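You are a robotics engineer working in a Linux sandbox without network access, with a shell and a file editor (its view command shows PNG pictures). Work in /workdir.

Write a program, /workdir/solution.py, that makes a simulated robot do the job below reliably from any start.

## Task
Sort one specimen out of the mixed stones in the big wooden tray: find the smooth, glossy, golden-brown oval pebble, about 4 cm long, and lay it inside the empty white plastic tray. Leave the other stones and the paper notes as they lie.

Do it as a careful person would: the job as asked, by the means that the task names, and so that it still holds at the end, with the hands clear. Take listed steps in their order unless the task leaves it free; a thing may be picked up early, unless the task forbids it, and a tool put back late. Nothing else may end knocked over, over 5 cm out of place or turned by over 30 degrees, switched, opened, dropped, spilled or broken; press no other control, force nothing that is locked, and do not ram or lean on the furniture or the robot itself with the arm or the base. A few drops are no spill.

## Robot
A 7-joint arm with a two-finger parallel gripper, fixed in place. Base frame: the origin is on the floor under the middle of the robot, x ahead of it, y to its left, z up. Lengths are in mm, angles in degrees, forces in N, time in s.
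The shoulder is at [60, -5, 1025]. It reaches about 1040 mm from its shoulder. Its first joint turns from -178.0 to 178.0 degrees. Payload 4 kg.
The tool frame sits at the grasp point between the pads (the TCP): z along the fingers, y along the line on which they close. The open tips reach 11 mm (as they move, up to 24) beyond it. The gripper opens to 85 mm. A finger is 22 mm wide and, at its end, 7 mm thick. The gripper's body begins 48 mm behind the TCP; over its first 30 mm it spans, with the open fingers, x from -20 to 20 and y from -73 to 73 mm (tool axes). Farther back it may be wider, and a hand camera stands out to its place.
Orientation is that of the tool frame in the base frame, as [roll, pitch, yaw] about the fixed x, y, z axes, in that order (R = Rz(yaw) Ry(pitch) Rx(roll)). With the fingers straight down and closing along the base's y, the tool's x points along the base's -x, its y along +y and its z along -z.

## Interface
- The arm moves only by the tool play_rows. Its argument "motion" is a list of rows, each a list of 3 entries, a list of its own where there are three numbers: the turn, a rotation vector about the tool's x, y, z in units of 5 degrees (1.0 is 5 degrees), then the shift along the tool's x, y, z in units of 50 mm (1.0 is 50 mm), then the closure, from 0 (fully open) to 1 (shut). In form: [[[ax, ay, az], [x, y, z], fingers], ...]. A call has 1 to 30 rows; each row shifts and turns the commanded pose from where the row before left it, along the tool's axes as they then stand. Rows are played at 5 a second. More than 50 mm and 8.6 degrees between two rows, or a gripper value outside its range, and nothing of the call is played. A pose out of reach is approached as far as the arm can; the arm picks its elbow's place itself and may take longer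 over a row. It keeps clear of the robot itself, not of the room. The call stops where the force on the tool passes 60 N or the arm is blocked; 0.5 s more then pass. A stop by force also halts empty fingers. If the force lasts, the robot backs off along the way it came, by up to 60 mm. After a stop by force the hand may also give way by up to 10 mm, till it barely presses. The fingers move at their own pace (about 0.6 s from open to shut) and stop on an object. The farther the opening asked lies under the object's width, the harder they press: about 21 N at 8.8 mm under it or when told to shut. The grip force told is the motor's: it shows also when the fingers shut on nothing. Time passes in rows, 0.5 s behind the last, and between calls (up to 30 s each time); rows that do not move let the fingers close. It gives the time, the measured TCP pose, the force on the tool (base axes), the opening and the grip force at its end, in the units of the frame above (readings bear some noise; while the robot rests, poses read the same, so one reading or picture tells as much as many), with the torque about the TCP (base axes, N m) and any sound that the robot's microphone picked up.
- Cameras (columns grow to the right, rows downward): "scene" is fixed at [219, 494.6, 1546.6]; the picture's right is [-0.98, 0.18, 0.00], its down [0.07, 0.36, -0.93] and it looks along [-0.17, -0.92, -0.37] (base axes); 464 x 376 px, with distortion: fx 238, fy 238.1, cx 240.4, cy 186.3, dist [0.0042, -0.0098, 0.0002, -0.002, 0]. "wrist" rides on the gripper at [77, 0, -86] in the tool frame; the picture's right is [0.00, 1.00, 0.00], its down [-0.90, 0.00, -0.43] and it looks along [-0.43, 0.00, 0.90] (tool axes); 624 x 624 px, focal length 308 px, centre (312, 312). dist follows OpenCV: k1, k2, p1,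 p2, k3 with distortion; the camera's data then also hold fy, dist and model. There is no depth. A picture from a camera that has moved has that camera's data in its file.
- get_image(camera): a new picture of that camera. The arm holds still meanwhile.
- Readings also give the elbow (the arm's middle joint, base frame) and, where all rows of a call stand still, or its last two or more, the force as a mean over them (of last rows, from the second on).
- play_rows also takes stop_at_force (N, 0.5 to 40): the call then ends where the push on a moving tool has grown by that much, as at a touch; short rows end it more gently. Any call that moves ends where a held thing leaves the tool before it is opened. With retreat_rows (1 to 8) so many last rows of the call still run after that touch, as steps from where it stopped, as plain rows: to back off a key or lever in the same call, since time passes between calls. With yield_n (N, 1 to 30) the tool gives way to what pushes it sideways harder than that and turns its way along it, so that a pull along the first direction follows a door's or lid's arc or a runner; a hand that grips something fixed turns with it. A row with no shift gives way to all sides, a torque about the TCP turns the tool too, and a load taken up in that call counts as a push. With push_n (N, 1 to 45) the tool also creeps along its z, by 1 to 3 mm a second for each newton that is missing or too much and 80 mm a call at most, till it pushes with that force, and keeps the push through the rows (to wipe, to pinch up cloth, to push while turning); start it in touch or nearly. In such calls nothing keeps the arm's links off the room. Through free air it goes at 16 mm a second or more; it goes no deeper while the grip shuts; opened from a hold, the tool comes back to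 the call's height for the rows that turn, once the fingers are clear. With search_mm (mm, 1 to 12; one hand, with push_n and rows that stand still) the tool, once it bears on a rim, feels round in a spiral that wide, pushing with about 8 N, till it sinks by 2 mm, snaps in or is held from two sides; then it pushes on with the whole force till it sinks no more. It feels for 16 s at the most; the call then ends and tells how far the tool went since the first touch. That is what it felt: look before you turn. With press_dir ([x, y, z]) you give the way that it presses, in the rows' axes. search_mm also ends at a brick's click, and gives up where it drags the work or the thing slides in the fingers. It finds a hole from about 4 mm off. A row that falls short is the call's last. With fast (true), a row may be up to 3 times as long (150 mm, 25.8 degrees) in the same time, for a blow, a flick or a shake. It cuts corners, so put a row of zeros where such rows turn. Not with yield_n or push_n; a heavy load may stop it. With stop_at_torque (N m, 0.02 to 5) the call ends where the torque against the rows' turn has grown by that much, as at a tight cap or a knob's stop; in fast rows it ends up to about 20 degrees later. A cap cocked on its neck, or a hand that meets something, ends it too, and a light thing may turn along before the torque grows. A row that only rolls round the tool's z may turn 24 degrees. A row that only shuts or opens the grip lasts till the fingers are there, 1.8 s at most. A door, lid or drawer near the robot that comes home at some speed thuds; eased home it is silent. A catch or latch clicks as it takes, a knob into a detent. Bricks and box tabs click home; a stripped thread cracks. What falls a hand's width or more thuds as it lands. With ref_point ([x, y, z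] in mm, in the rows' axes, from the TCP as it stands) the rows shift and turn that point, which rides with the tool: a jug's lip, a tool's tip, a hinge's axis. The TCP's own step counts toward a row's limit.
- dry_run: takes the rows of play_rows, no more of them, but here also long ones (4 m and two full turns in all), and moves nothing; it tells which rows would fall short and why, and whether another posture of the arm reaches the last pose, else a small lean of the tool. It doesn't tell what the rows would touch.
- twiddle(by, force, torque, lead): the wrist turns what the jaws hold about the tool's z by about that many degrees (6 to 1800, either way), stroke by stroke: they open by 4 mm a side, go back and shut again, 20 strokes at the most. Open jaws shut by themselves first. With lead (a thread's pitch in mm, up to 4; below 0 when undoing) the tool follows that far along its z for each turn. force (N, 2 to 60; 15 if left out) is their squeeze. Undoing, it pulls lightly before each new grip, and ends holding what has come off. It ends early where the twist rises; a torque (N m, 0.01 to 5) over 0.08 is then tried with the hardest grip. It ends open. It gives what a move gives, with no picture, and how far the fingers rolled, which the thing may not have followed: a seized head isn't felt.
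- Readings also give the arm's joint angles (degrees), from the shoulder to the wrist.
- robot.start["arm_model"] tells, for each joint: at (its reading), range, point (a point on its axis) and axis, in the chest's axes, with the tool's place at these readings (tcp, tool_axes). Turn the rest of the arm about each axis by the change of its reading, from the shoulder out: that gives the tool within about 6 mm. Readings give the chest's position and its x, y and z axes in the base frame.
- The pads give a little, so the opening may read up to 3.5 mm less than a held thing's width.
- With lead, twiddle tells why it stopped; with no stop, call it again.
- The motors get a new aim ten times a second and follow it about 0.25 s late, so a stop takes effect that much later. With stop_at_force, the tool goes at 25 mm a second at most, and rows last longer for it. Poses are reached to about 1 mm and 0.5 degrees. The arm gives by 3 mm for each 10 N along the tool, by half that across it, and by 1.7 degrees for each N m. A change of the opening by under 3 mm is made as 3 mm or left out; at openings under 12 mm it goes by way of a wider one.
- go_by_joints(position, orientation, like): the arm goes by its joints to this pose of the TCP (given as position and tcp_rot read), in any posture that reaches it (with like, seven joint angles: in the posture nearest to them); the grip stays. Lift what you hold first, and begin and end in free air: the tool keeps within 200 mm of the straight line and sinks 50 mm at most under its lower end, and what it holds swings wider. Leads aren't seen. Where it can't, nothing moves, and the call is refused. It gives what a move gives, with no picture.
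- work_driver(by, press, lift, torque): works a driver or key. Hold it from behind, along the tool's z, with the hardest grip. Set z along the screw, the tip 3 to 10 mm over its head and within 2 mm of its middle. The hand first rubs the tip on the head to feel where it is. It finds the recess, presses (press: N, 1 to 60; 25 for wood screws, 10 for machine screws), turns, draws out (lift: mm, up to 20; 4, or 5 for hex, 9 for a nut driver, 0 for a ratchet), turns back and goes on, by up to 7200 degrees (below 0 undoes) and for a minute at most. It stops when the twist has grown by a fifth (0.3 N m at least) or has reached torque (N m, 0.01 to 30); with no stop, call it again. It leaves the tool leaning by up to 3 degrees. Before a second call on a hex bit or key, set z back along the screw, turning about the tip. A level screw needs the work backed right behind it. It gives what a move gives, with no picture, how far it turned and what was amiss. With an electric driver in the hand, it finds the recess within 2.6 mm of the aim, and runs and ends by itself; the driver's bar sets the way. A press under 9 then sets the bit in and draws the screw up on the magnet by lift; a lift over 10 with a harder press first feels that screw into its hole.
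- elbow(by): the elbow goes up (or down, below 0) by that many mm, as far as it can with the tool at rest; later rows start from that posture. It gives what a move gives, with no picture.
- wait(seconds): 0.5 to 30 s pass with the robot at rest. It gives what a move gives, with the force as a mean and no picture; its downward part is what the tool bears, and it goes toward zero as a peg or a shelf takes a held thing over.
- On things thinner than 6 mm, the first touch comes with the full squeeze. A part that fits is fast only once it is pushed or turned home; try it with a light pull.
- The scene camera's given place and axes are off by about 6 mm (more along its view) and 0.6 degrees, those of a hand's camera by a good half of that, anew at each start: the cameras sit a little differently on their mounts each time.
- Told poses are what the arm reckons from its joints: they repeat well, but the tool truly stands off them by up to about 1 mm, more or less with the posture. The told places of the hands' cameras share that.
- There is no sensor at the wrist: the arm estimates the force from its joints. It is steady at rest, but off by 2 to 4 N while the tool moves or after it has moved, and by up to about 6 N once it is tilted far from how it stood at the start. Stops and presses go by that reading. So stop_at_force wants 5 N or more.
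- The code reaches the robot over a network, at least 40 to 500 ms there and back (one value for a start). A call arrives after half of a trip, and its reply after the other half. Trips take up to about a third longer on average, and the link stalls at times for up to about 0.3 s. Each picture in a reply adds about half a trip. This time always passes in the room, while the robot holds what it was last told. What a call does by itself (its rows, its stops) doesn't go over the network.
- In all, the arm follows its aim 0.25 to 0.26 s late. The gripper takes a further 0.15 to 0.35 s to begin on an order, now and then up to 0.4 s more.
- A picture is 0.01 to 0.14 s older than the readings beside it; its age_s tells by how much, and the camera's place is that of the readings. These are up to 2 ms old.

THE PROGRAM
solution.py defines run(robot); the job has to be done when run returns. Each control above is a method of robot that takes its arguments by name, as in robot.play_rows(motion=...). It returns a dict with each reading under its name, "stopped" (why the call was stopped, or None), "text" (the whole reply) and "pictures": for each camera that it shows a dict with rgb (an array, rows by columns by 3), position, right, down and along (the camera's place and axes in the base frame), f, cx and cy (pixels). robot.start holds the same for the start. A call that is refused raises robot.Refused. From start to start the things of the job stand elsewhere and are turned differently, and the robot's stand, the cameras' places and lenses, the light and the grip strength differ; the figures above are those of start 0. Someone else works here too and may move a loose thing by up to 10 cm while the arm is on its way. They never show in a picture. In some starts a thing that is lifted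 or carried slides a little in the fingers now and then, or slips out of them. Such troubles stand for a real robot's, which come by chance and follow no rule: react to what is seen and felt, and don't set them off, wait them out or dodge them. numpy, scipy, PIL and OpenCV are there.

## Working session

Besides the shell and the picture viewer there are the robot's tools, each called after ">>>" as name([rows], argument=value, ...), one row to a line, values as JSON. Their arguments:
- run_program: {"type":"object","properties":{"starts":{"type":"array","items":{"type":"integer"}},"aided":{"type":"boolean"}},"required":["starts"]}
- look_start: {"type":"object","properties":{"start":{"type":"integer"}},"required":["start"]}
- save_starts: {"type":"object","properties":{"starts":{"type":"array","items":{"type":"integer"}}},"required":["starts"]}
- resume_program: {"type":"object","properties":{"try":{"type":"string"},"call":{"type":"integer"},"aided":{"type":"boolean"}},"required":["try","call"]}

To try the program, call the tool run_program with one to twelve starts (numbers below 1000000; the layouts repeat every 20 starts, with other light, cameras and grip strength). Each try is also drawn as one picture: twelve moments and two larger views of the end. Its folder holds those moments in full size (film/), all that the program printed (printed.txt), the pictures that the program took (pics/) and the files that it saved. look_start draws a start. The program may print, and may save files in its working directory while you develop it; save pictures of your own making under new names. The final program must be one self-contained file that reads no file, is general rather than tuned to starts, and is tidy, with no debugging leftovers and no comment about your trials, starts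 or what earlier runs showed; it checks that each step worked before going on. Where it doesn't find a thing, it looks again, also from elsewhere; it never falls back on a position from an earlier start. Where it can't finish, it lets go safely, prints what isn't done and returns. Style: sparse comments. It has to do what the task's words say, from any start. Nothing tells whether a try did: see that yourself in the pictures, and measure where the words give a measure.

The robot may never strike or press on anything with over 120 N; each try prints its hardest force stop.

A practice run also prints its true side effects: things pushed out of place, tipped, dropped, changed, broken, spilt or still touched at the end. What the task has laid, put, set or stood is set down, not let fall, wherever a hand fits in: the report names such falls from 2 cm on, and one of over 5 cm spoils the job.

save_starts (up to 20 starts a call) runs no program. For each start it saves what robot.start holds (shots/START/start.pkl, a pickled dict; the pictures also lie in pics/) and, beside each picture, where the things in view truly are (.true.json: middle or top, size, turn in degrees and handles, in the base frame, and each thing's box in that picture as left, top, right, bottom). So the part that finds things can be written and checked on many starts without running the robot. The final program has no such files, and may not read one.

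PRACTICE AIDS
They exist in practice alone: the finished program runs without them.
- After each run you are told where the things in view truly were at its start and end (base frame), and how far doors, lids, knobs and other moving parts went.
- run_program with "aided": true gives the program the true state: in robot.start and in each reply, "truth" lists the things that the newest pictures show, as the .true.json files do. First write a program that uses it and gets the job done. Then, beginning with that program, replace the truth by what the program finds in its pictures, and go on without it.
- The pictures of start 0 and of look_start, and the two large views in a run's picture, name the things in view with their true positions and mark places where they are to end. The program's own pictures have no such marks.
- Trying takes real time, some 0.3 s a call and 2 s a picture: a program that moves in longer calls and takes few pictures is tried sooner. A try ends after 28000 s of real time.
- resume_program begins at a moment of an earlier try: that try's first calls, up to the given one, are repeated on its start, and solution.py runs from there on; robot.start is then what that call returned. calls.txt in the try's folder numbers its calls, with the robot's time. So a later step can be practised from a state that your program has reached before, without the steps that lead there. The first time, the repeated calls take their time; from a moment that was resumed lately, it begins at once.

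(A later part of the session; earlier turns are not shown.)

>>> run_program(starts=[605203,218450,939317,471638,82059,350772,146694,867105,529988,703121])

```text
start 605203: the program ran to its end; ended at 55 s after 34 calls; force stops 0; side effects: none; picture: runs/016_start605203/film.png
truly, at the start (base frame, mm): tumbled carnelian middle [231.0, -724.0, 820.0], turned -180.0 degrees; wash tray top [100.0, -395.0, 804.0], turned 113.0 degrees; white plastic tray middle [100.0, -395.0, 812.0], turned 113.0 degrees; big amethyst cluster middle [77.0, -612.0, 829.0], turned -180.0 degrees; bismuth crystal middle [156.0, -622.0, 816.0], turned 180.0 degrees; green bismuth note middle [170.0, -624.0, 808.0], its own corners [[193.0, -601.0, 809.0], [151.0, -596.0, 808.0], [143.0, -648.0, 808.0], [197.0, -646.0, 808.0]], 100% lying open; peach stilbite on basalt middle [232.0, -619.0, 820.0], turned 180.0 degrees; green stilbite note middle [234.0, -612.0, 808.0], its own corners [[264.0, -591.0, 808.0], [206.0, -589.0, 808.0], [216.0, -641.0, 808.0], [255.0, -638.0, 808.0]], 100% lying open; long dark amethyst middle [109.0, -655.0, 824.0], turned 180.0 degrees; pale amethyst middle [59.0, -659.0, 829.0], turned 180.0 degrees; alabaster slab middle [170.0, -659.0, 814.0], turned 180.0 degrees; red agate geode middle [305.0, -615.0, 819.0], turned 180.0 degrees; green magnesite note middle [181.0, -673.0, 808.0], its own corners [[202.0, -644.0, 809.0], [156.0, -650.0, 808.0], [148.0, -690.0, 808.0], [207.0, -700.0, 808.0]], 100% lying open; white magnesite slab middle [174.0, -683.0, 815.0], turned 180.0 degrees; narrow geode half middle [332.0, -626.0, 817.0], turned 180.0 degrees; blue agate slice middle [265.0, -665.0, 811.0], turned 180.0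 degrees
truly, at the end (base frame, mm): tumbled carnelian middle [96.0, -397.0, 815.0], turned 178.0 degrees; wash tray top [100.0, -395.0, 804.0], turned 113.0 degrees; white plastic tray middle [100.0, -395.0, 812.0], turned 113.0 degrees; big amethyst cluster middle [77.0, -612.0, 829.0], turned -180.0 degrees; bismuth crystal middle [156.0, -622.0, 816.0], turned 180.0 degrees; green bismuth note middle [170.0, -624.0, 808.0], its own corners [[193.0, -601.0, 809.0], [151.0, -596.0, 808.0], [143.0, -648.0, 808.0], [197.0, -646.0, 808.0]], 100% lying open; peach stilbite on basalt middle [232.0, -619.0, 820.0], turned 180.0 degrees; green stilbite note middle [234.0, -612.0, 808.0], its own corners [[264.0, -591.0, 808.0], [206.0, -589.0, 808.0], [216.0, -641.0, 808.0], [255.0, -638.0, 808.0]], 100% lying open; long dark amethyst middle [109.0, -655.0, 824.0], turned 180.0 degrees; pale amethyst middle [59.0, -659.0, 829.0], turned 180.0 degrees; alabaster slab middle [170.0, -659.0, 814.0], turned 180.0 degrees; red agate geode middle [305.0, -615.0, 819.0], turned 180.0 degrees; green magnesite note middle [181.0, -673.0, 808.0], its own corners [[202.0, -644.0, 809.0], [156.0, -650.0, 808.0], [148.0, -690.0, 808.0], [207.0, -700.0, 808.0]], 100% lying open; white magnesite slab middle [174.0, -683.0, 815.0], turned 180.0 degrees
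The pebble lies in the white tray.

start 218450: the program ran to its end; ended at 65 s after 34 calls; force stops 0; side effects: none; picture: runs/016_start218450/film.png
truly, at the start (base frame, mm): tumbled carnelian middle [281.0, -723.0, 820.0], turned -180.0 degrees; wash tray top [281.0, -405.0, 804.0], turned -133.0 degrees; big amethyst cluster middle [127.0, -612.0, 829.0], turned -180.0 degrees; small bismuth bar middle [199.0, -603.0, 812.0], turned -180.0 degrees; pale amethyst middle [109.0, -659.0, 829.0], turned 180.0 degrees; white plastic tray middle [281.0, -405.0, 812.0], turned -133.0 degrees; bismuth crystal middle [206.0, -622.0, 816.0], turned 180.0 degrees; long dark amethyst middle [159.0, -655.0, 824.0], turned -180.0 degrees; pink amethyst note middle [129.0, -651.0, 808.0], its own corners [[151.0, -626.0, 808.0], [102.0, -633.0, 808.0], [107.0, -672.0, 808.0], [149.0, -677.0, 808.0]], 100% lying open; green bismuth note middle [220.0, -624.0, 808.0], its own corners [[243.0, -601.0, 809.0], [201.0, -596.0, 808.0], [193.0, -648.0, 808.0], [248.0, -646.0, 808.0]], 100% lying open; small dark amethyst middle [101.0, -683.0, 818.0], turned 180.0 degrees; alabaster slab middle [220.0, -659.0, 814.0], turned 180.0 degrees; peach stilbite on basalt middle [282.0, -618.0, 820.0], turned -180.0 degrees; green stilbite note middle [284.0, -612.0, 808.0], its own corners [[314.0, -590.0, 808.0], [256.0, -589.0, 808.0], [267.0, -641.0, 808.0], [305.0, -638.0, 808.0]], 100% lying open; porcelain streak plate middle [-70.0, -640.0, 803.0], turned -180.0 degrees; green magnesite note middle [231.0, -673.0, 808.0], its own corners [[253.0, -643.0, 809.0], [206.0, -650.0, 808.0], [198.0, -690.0, 808.0], [257.0, -699.0, 808.0]], 100% lying open
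truly, at the end (base frame, mm): tumbled carnelian middle [284.0, -406.0, 815.0], turned 178.0 degrees; wash tray top [281.0, -405.0, 804.0], turned -133.0 degrees; white plastic tray middle [281.0, -405.0, 812.0], turned -133.0 degrees; big amethyst cluster middle [127.0, -612.0, 829.0], turned -180.0 degrees; peach stilbite on basalt middle [282.0, -618.0, 820.0], turned -180.0 degrees; bismuth crystal middle [206.0, -622.0, 816.0], turned 180.0 degrees; green stilbite note middle [284.0, -612.0, 808.0], its own corners [[314.0, -590.0, 808.0], [256.0, -589.0, 808.0], [267.0, -641.0, 808.0], [305.0, -638.0, 808.0]], 100% lying open; green bismuth note middle [220.0, -624.0, 808.0], its own corners [[243.0, -601.0, 809.0], [201.0, -596.0, 808.0], [193.0, -648.0, 808.0], [248.0, -646.0, 808.0]], 100% lying open; red agate geode middle [355.0, -615.0, 819.0], turned 180.0 degrees; long dark amethyst middle [159.0, -655.0, 824.0], turned -180.0 degrees; alabaster slab middle [220.0, -659.0, 814.0], turned 180.0 degrees; narrow geode half middle [382.0, -626.0, 817.0], turned 180.0 degrees; pink amethyst note middle [129.0, -651.0, 808.0], its own corners [[151.0, -626.0, 808.0], [102.0, -633.0, 808.0], [107.0, -672.0, 808.0], [149.0, -677.0, 808.0]], 100% lying open; pale amethyst middle [109.0, -659.0, 829.0], turned 180.0 degrees; green magnesite note middle [231.0, -673.0, 808.0], its own corners [[253.0, -643.0, 809.0], [206.0, -650.0, 808.0], [198.0, -690.0, 808.0], [257.0, -699.0, 808.0]], 100% lying open; blue agate slice middle [315.0, -664.0, 811.0], turned -180.0 degrees
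The pebble lies in the white tray.

start 939317: the program ran to its end; ended at 55 s after 34 calls; force stops 0; side effects: none; picture: runs/016_start939317/film.png
truly, at the start (base frame, mm): tumbled carnelian middle [331.0, -774.0, 820.0], turned -180.0 degrees; wash tray top [472.0, -436.0, 804.0], turned -88.0 degrees; white plastic tray middle [472.0, -436.0, 812.0], turned -88.0 degrees
truly, at the end (base frame, mm): tumbled carnelian middle [472.0, -435.0, 815.0], turned 177.0 degrees; wash tray top [472.0, -436.0, 804.0], turned -88.0 degrees; white plastic tray middle [472.0, -436.0, 812.0], turned -88.0 degrees; red agate geode middle [405.0, -665.0, 819.0], turned 180.0 degrees; peach stilbite on basalt middle [332.0, -669.0, 820.0], turned 180.0 degrees; green stilbite note middle [334.0, -662.0, 808.0], its own corners [[364.0, -641.0, 808.0], [306.0, -639.0, 808.0], [316.0, -691.0, 808.0], [355.0, -688.0, 808.0]], 100% lying open; narrow geode half middle [432.0, -676.0, 817.0], turned 180.0 degrees; dark blue dyed geode half middle [499.0, -662.0, 817.0], turned 180.0 degrees; green bismuth note middle [270.0, -674.0, 808.0], its own corners [[293.0, -651.0, 809.0], [251.0, -646.0, 808.0], [243.0, -698.0, 808.0], [297.0, -696.0, 808.0]], 100% lying open; pink geodes note middle [503.0, -676.0, 808.0], its own corners [[526.0, -646.0, 808.0], [477.0, -654.0, 808.0], [476.0, -697.0, 808.0], [526.0, -705.0, 808.0]], 100% lying open; teal dyed geode half middle [522.0, -687.0, 817.0], turned 180.0 degrees; small grey geode half middle [469.0, -704.0, 816.0], turned 180.0 degrees; big amethyst cluster middle [177.0, -662.0, 829.0], turned -180.0 degrees; blue agate slice middle [365.0, -715.0, 811.0], turned 180.0 degrees; wide pink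 geode half middle [431.0, -722.0, 822.0], turned 180.0 degrees; green magnesite note middle [281.0, -723.0, 808.0], its own corners [[302.0, -694.0, 809.0], [256.0, -700.0, 808.0], [248.0, -740.0, 808.0], [307.0, -750.0, 808.0]], 100% lying open
The pebble lies in the white tray.

start 471638: the program ran to its end; ended at 190 s after 93 calls; force stops 0; side effects: none; picture: runs/016_start471638/film.png
truly, at the start (base frame, mm): tumbled carnelian middle [231.0, -673.0, 820.0], turned -180.0 degrees; wash tray top [57.0, -399.0, 804.0], turned -166.0 degrees; white plastic tray middle [57.0, -399.0, 812.0], turned -166.0 degrees; peach stilbite on basalt middle [232.0, -568.0, 820.0], turned -180.0 degrees; red agate geode middle [305.0, -565.0, 819.0], turned 180.0 degrees; green stilbite note middle [234.0, -562.0, 808.0], its own corners [[264.0, -540.0, 808.0], [206.0, -539.0, 808.0], [217.0, -591.0, 808.0], [255.0, -588.0, 808.0]], 100% lying open; narrow geode half middle [332.0, -576.0, 817.0], turned 180.0 degrees; bismuth crystal middle [156.0, -572.0, 816.0], turned 180.0 degrees; green bismuth note middle [170.0, -574.0, 808.0], its own corners [[193.0, -551.0, 809.0], [151.0, -546.0, 808.0], [143.0, -598.0, 808.0], [198.0, -596.0, 808.0]], 100% lying open; dark blue dyed geode half middle [399.0, -561.0, 817.0], turned 180.0 degrees; big amethyst cluster middle [77.0, -562.0, 829.0], turned -180.0 degrees
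truly, at the end (base frame, mm): tumbled carnelian middle [231.0, -673.0, 820.0], turned -180.0 degrees; wash tray top [57.0, -399.0, 804.0], turned -166.0 degrees; green agate note middle [266.0, -639.0, 810.0], its own corners [[284.0, -608.0, 808.0], [242.0, -616.0, 808.0], [228.0, -653.0, 808.0], [291.0, -661.0, 819.0]], 100% lying open; white magnesite slab middle [175.0, -633.0, 815.0], turned 180.0 degrees; pink obsidian note middle [274.0, -685.0, 808.0], its own corners [[297.0, -657.0, 808.0], [244.0, -666.0, 808.0], [247.0, -705.0, 808.0], [295.0, -714.0, 808.0]], 100% lying open; blue agate slice middle [265.0, -614.0, 811.0], turned -180.0 degrees; orange baryte cluster middle [163.0, -702.0, 826.0], turned 180.0 degrees; green magnesite note middle [181.0, -623.0, 808.0], its own corners [[203.0, -593.0, 809.0], [156.0, -600.0, 808.0], [148.0, -640.0, 808.0], [207.0, -649.0, 808.0]], 100% lying open; snowflake obsidian middle [286.0, -687.0, 814.0], turned -180.0 degrees; alabaster slab middle [170.0, -609.0, 814.0], turned 180.0 degrees; long pink dolomite middle [144.0, -668.0, 816.0], turned 180.0 degrees; purple bornite middle [195.0, -740.0, 823.0], turned 180.0 degrees; peach stilbite on basalt middle [232.0, -568.0, 820.0], turned -180.0 degrees; black tourmaline chip middle [227.0, -744.0, 814.0], turned 180.0 degrees; green baryte note middle [147.0, -695.0, 808.0], its own corners [[169.0, -667.0, 808.0], [123.0, -674.0, 808.0], [122.0, -715.0, 808.0], [169.0, -723.0, 808.0]], 100% lying open; pink rimmed geode half middle [329.0, -678.0, 822.0], turned 180.0 degrees
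Not done, the pebble is not known to lie in the white tray: the pebble could not be taken and carried safely

start 82059: the program ran to its end; ended at 57 s after 34 calls; force stops 0; side effects: none; picture: runs/016_start82059/film.png
truly, at the start (base frame, mm): tumbled carnelian middle [281.0, -723.0, 820.0], turned -180.0 degrees; wash tray top [60.0, -350.0, 804.0], turned 166.0 degrees; white plastic tray middle [60.0, -350.0, 812.0], turned 166.0 degrees; porcelain streak plate middle [-70.0, -640.0, 803.0], turned -180.0 degrees; steel pin magnet middle [-190.0, -640.0, 813.0], turned -180.0 degrees; big amethyst cluster middle [127.0, -612.0, 829.0], turned -180.0 degrees; pale amethyst middle [109.0, -659.0, 829.0], turned 180.0 degrees; pink amethyst note middle [129.0, -651.0, 808.0], its own corners [[151.0, -626.0, 808.0], [102.0, -633.0, 808.0], [107.0, -672.0, 808.0], [149.0, -677.0, 808.0]], 100% lying open
truly, at the end (base frame, mm): tumbled carnelian middle [59.0, -350.0, 815.0], turned 147.0 degrees; wash tray top [60.0, -350.0, 804.0], turned 166.0 degrees; white plastic tray middle [60.0, -350.0, 812.0], turned 166.0 degrees; big amethyst cluster middle [127.0, -612.0, 829.0], turned -180.0 degrees; pale amethyst middle [109.0, -659.0, 829.0], turned 180.0 degrees; bismuth crystal middle [206.0, -622.0, 816.0], turned 180.0 degrees; pink amethyst note middle [129.0, -651.0, 808.0], its own corners [[151.0, -626.0, 808.0], [102.0, -633.0, 808.0], [107.0, -672.0, 808.0], [149.0, -677.0, 808.0]], 100% lying open; green bismuth note middle [220.0, -624.0, 808.0], its own corners [[243.0, -601.0, 809.0], [201.0, -596.0, 808.0], [193.0, -648.0, 808.0], [248.0, -646.0, 808.0]], 100% lying open; long dark amethyst middle [159.0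, -655.0, 824.0], turned -180.0 degrees; porcelain streak plate middle [-70.0, -640.0, 803.0], turned -180.0 degrees; small dark amethyst middle [101.0, -683.0, 818.0], turned 180.0 degrees; peach stilbite on basalt middle [282.0, -618.0, 820.0], turned -180.0 degrees; green stilbite note middle [284.0, -612.0, 808.0], its own corners [[314.0, -590.0, 808.0], [256.0, -589.0, 808.0], [267.0, -641.0, 808.0], [305.0, -638.0, 808.0]], 100% lying open; alabaster slab middle [220.0, -659.0, 814.0], turned 180.0 degrees
The pebble lies in the white tray.

start 350772: the program ran to its end; ended at 53 s after 34 calls; force stops 0; side effects: none; picture: runs/016_start350772/film.png
truly, at the start (base frame, mm): tumbled carnelian middle [231.0, -774.0, 820.0], turned -180.0 degrees; wash tray top [1.0, -450.0, 804.0], turned -90.0 degrees
truly, at the end (base frame, mm): tumbled carnelian middle [-1.0, -452.0, 815.0], turned 180.0 degrees; wash tray top [1.0, -450.0, 804.0], turned -90.0 degrees; white plastic tray middle [1.0, -450.0, 812.0], turned -90.0 degrees; big amethyst cluster middle [77.0, -662.0, 829.0], turned -180.0 degrees; bismuth crystal middle [156.0, -672.0, 816.0], turned 180.0 degrees; pale amethyst middle [59.0, -709.0, 829.0], turned 180.0 degrees; green bismuth note middle [170.0, -674.0, 808.0], its own corners [[193.0, -651.0, 809.0], [151.0, -646.0, 808.0], [143.0, -698.0, 808.0], [197.0, -696.0, 808.0]], 100% lying open; pink amethyst note middle [78.0, -701.0, 808.0], its own corners [[101.0, -676.0, 808.0], [52.0, -683.0, 808.0], [57.0, -722.0, 808.0], [99.0, -727.0, 808.0]], 100% lying open; long dark amethyst middle [109.0, -705.0, 824.0], turned 180.0 degrees; porcelain streak plate middle [-120.0, -690.0, 803.0], turned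 180.0 degrees
The pebble lies in the white tray.

start 146694: the program ran to its end; ended at 64 s after 34 calls; force stops 0; side effects: none; picture: runs/016_start146694/film.png
truly, at the start (base frame, mm): tumbled carnelian middle [331.0, -774.0, 820.0], turned -180.0 degrees; wash tray top [411.0, -443.0, 804.0], turned 155.0 degrees; porcelain streak plate middle [-20.0, -690.0, 803.0], turned 180.0 degrees; big amethyst cluster middle [177.0, -662.0, 829.0], turned -180.0 degrees
truly, at the end (base frame, mm): tumbled carnelian middle [414.0, -447.0, 815.0], turned 180.0 degrees; wash tray top [411.0, -443.0, 804.0], turned 155.0 degrees; white plastic tray middle [411.0, -443.0, 812.0], turned 155.0 degrees; peach stilbite on basalt middle [332.0, -669.0, 820.0], turned 180.0 degrees; green stilbite note middle [334.0, -662.0, 808.0], its own corners [[364.0, -641.0, 808.0], [306.0, -639.0, 808.0], [316.0, -691.0, 808.0], [355.0, -688.0, 808.0]], 100% lying open; red agate geode middle [405.0, -665.0, 819.0], turned 180.0 degrees; green bismuth note middle [270.0, -674.0, 808.0], its own corners [[293.0, -651.0, 809.0], [251.0, -646.0, 808.0], [243.0, -698.0, 808.0], [297.0, -696.0, 808.0]], 100% lying open; bismuth crystal middle [256.0, -672.0, 816.0], turned 180.0 degrees; narrow geode half middle [432.0, -676.0, 817.0], turned 180.0 degrees; big amethyst cluster middle [177.0, -662.0, 829.0], turned -180.0 degrees; dark blue dyed geode half middle [499.0, -662.0, 817.0], turned 180.0 degrees; alabaster slab middle [270.0, -709.0, 814.0], turned 180.0 degrees; blue agate slice middle [365.0, -715.0, 811.0], turned -180.0 degrees; pink geodes note middle [503.0, -676.0, 808.0], its own corners [[526.0, -646.0, 808.0], [477.0, -654.0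, 808.0], [476.0, -697.0, 808.0], [526.0, -705.0, 808.0]], 100% lying open; long dark amethyst middle [209.0, -705.0, 824.0], turned 180.0 degrees; small grey geode half middle [469.0, -704.0, 816.0], turned 180.0 degrees
The pebble lies in the white tray.

start 867105: the program ran to its end; ended at 59 s after 34 calls; force stops 0; side effects: none; picture: runs/016_start867105/film.png
truly, at the start (base frame, mm): tumbled carnelian middle [231.0, -724.0, 820.0], turned -180.0 degrees; wash tray top [365.0, -386.0, 804.0], turned -25.0 degrees; big amethyst cluster middle [77.0, -612.0, 829.0], turned -180.0 degrees; pale amethyst middle [59.0, -659.0, 829.0], turned 180.0 degrees; bismuth crystal middle [156.0, -622.0, 816.0], turned 180.0 degrees; long dark amethyst middle [109.0, -655.0, 824.0], turned 180.0 degrees; green bismuth note middle [170.0, -624.0, 808.0], its own corners [[193.0, -601.0, 809.0], [151.0, -596.0, 808.0], [143.0, -648.0, 808.0], [197.0, -646.0, 808.0]], 100% lying open; small dark amethyst middle [50.0, -683.0, 818.0], turned 180.0 degrees; peach stilbite on basalt middle [232.0, -619.0, 820.0], turned 180.0 degrees; porcelain streak plate middle [-120.0, -640.0, 803.0], turned 180.0 degrees; alabaster slab middle [170.0, -659.0, 814.0], turned 180.0 degrees; green stilbite note middle [234.0, -612.0, 808.0], its own corners [[264.0, -591.0, 808.0], [206.0, -589.0, 808.0], [216.0, -641.0, 808.0], [255.0, -638.0, 808.0]], 100% lying open; green magnesite note middle [181.0, -673.0, 808.0], its own corners [[202.0, -644.0, 809.0], [156.0, -650.0, 808.0], [148.0, -690.0, 808.0], [207.0, -700.0, 808.0]], 100% lying open; white magnesite slab middle [174.0, -683.0, 815.0], turned 180.0 degrees
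truly, at the end (base frame, mm): tumbled carnelian middle [363.0, -389.0, 815.0], turned -174.0 degrees; wash tray top [365.0, -386.0, 804.0], turned -25.0 degrees; white plastic tray middle [365.0, -386.0, 812.0], turned -25.0 degrees; red agate geode middle [305.0, -615.0, 819.0], turned 180.0 degrees; peach stilbite on basalt middle [232.0, -619.0, 820.0], turned 180.0 degrees; green stilbite note middle [234.0, -612.0, 808.0], its own corners [[264.0, -591.0, 808.0], [206.0, -589.0, 808.0], [216.0, -641.0, 808.0], [255.0, -638.0, 808.0]], 100% lying open; narrow geode half middle [332.0, -626.0, 817.0], turned 180.0 degrees; dark blue dyed geode half middle [399.0, -612.0, 817.0], turned 180.0 degrees; green bismuth note middle [170.0, -624.0, 808.0], its own corners [[193.0, -601.0, 809.0], [151.0, -596.0, 808.0], [143.0, -648.0, 808.0], [197.0, -646.0, 808.0]], 100% lying open; bismuth crystal middle [156.0, -622.0, 816.0], turned 180.0 degrees; pink geodes note middle [403.0, -626.0, 808.0], its own corners [[426.0, -596.0, 808.0], [377.0, -604.0, 808.0], [376.0, -647.0, 808.0], [426.0, -655.0, 808.0]], 100% lying open; small grey geode half middle [369.0, -654.0, 816.0], turned 180.0 degrees; blue agate slice middle [265.0, -665.0, 811.0], turned 180.0 degrees; wide pink geode half middle [331.0, -672.0, 822.0], turned 180.0 degrees; alabaster slab middle [170.0, -659.0, 814.0], turned 180.0 degrees
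The pebble lies in the white tray.

start 529988: the program ran to its end; ended at 64 s after 34 calls; force stops 0; side effects: none; picture: runs/016_start529988/film.png
truly, at the start (base frame, mm): tumbled carnelian middle [231.0, -723.0, 820.0], turned -180.0 degrees; wash tray top [106.0, -421.0, 804.0], turned -109.0 degrees; white plastic tray middle [106.0, -421.0, 812.0], turned -109.0 degrees; porcelain streak plate middle [-120.0, -640.0, 803.0], turned -180.0 degrees; steel pin magnet middle [-240.0, -640.0, 813.0], turned -180.0 degrees
truly, at the end (base frame, mm): tumbled carnelian middle [117.0, -427.0, 815.0], turned -180.0 degrees; wash tray top [106.0, -421.0, 804.0], turned -109.0 degrees; white plastic tray middle [106.0, -421.0, 812.0], turned -109.0 degrees; big amethyst cluster middle [77.0, -612.0, 829.0], turned -180.0 degrees; bismuth crystal middle [156.0, -622.0, 816.0], turned 180.0 degrees; green bismuth note middle [170.0, -624.0, 808.0], its own corners [[193.0, -601.0, 809.0], [151.0, -596.0, 808.0], [143.0, -648.0, 808.0], [198.0, -646.0, 808.0]], 100% lying open; peach stilbite on basalt middle [232.0, -618.0, 820.0], turned -180.0 degrees; green stilbite note middle [234.0, -612.0, 808.0], its own corners [[264.0, -590.0, 808.0], [206.0, -589.0, 808.0], [217.0, -641.0, 808.0], [255.0, -638.0, 808.0]], 100% lying open; long dark amethyst middle [109.0, -655.0, 824.0], turned -180.0 degrees; pale amethyst middle [59.0, -659.0, 829.0], turned 180.0 degrees; pink amethyst note middle [79.0, -651.0, 808.0], its own corners [[101.0, -626.0, 808.0], [52.0, -633.0, 808.0], [57.0, -672.0, 808.0], [99.0, -677.0, 808.0]], 100% lying open; alabaster slab middle [170.0, -659.0, 814.0], turned 180.0 degrees; red agate geode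 middle [305.0, -615.0, 819.0], turned 180.0 degrees; small dark amethyst middle [51.0, -683.0, 818.0], turned 180.0 degrees; green magnesite note middle [181.0, -673.0, 808.0], its own corners [[203.0, -643.0, 809.0], [156.0, -650.0, 808.0], [148.0, -690.0, 808.0], [207.0, -699.0, 808.0]], 100% lying open; white magnesite slab middle [175.0, -683.0, 815.0], turned 180.0 degrees
The pebble lies in the white tray.

start 703121: the program ran to its end; ended at 58 s after 34 calls; force stops 0; side effects: none; picture: runs/016_start703121/film.png
truly, at the start (base frame, mm): tumbled carnelian middle [281.0, -724.0, 820.0], turned -180.0 degrees; wash tray top [301.0, -347.0, 804.0], turned -165.0 degrees; white plastic tray middle [301.0, -347.0, 812.0], turned -165.0 degrees
truly, at the end (base frame, mm): tumbled carnelian middle [302.0, -349.0, 815.0], turned 178.0 degrees; wash tray top [301.0, -347.0, 804.0], turned -165.0 degrees; white plastic tray middle [301.0, -347.0, 812.0], turned -165.0 degrees; small bismuth bar middle [199.0, -603.0, 812.0], turned 180.0 degrees; peach stilbite on basalt middle [282.0, -619.0, 820.0], turned 180.0 degrees; green stilbite note middle [284.0, -612.0, 808.0], its own corners [[314.0, -591.0, 808.0], [256.0, -589.0, 808.0], [266.0, -641.0, 808.0], [305.0, -638.0, 808.0]], 100% lying open; big amethyst cluster middle [127.0, -612.0, 829.0], turned -180.0 degrees; bismuth crystal middle [206.0, -622.0, 816.0], turned 180.0 degrees; green bismuth note middle [220.0, -624.0, 808.0], its own corners [[243.0, -601.0, 809.0], [201.0, -596.0, 808.0], [193.0, -648.0, 808.0], [247.0, -646.0, 808.0]], 100% lying open; red agate geode middle [355.0, -615.0, 819.0], turned 180.0 degrees; narrow geode half middle [382.0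, -626.0, 817.0], turned 180.0 degrees
The pebble lies in the white tray.
```

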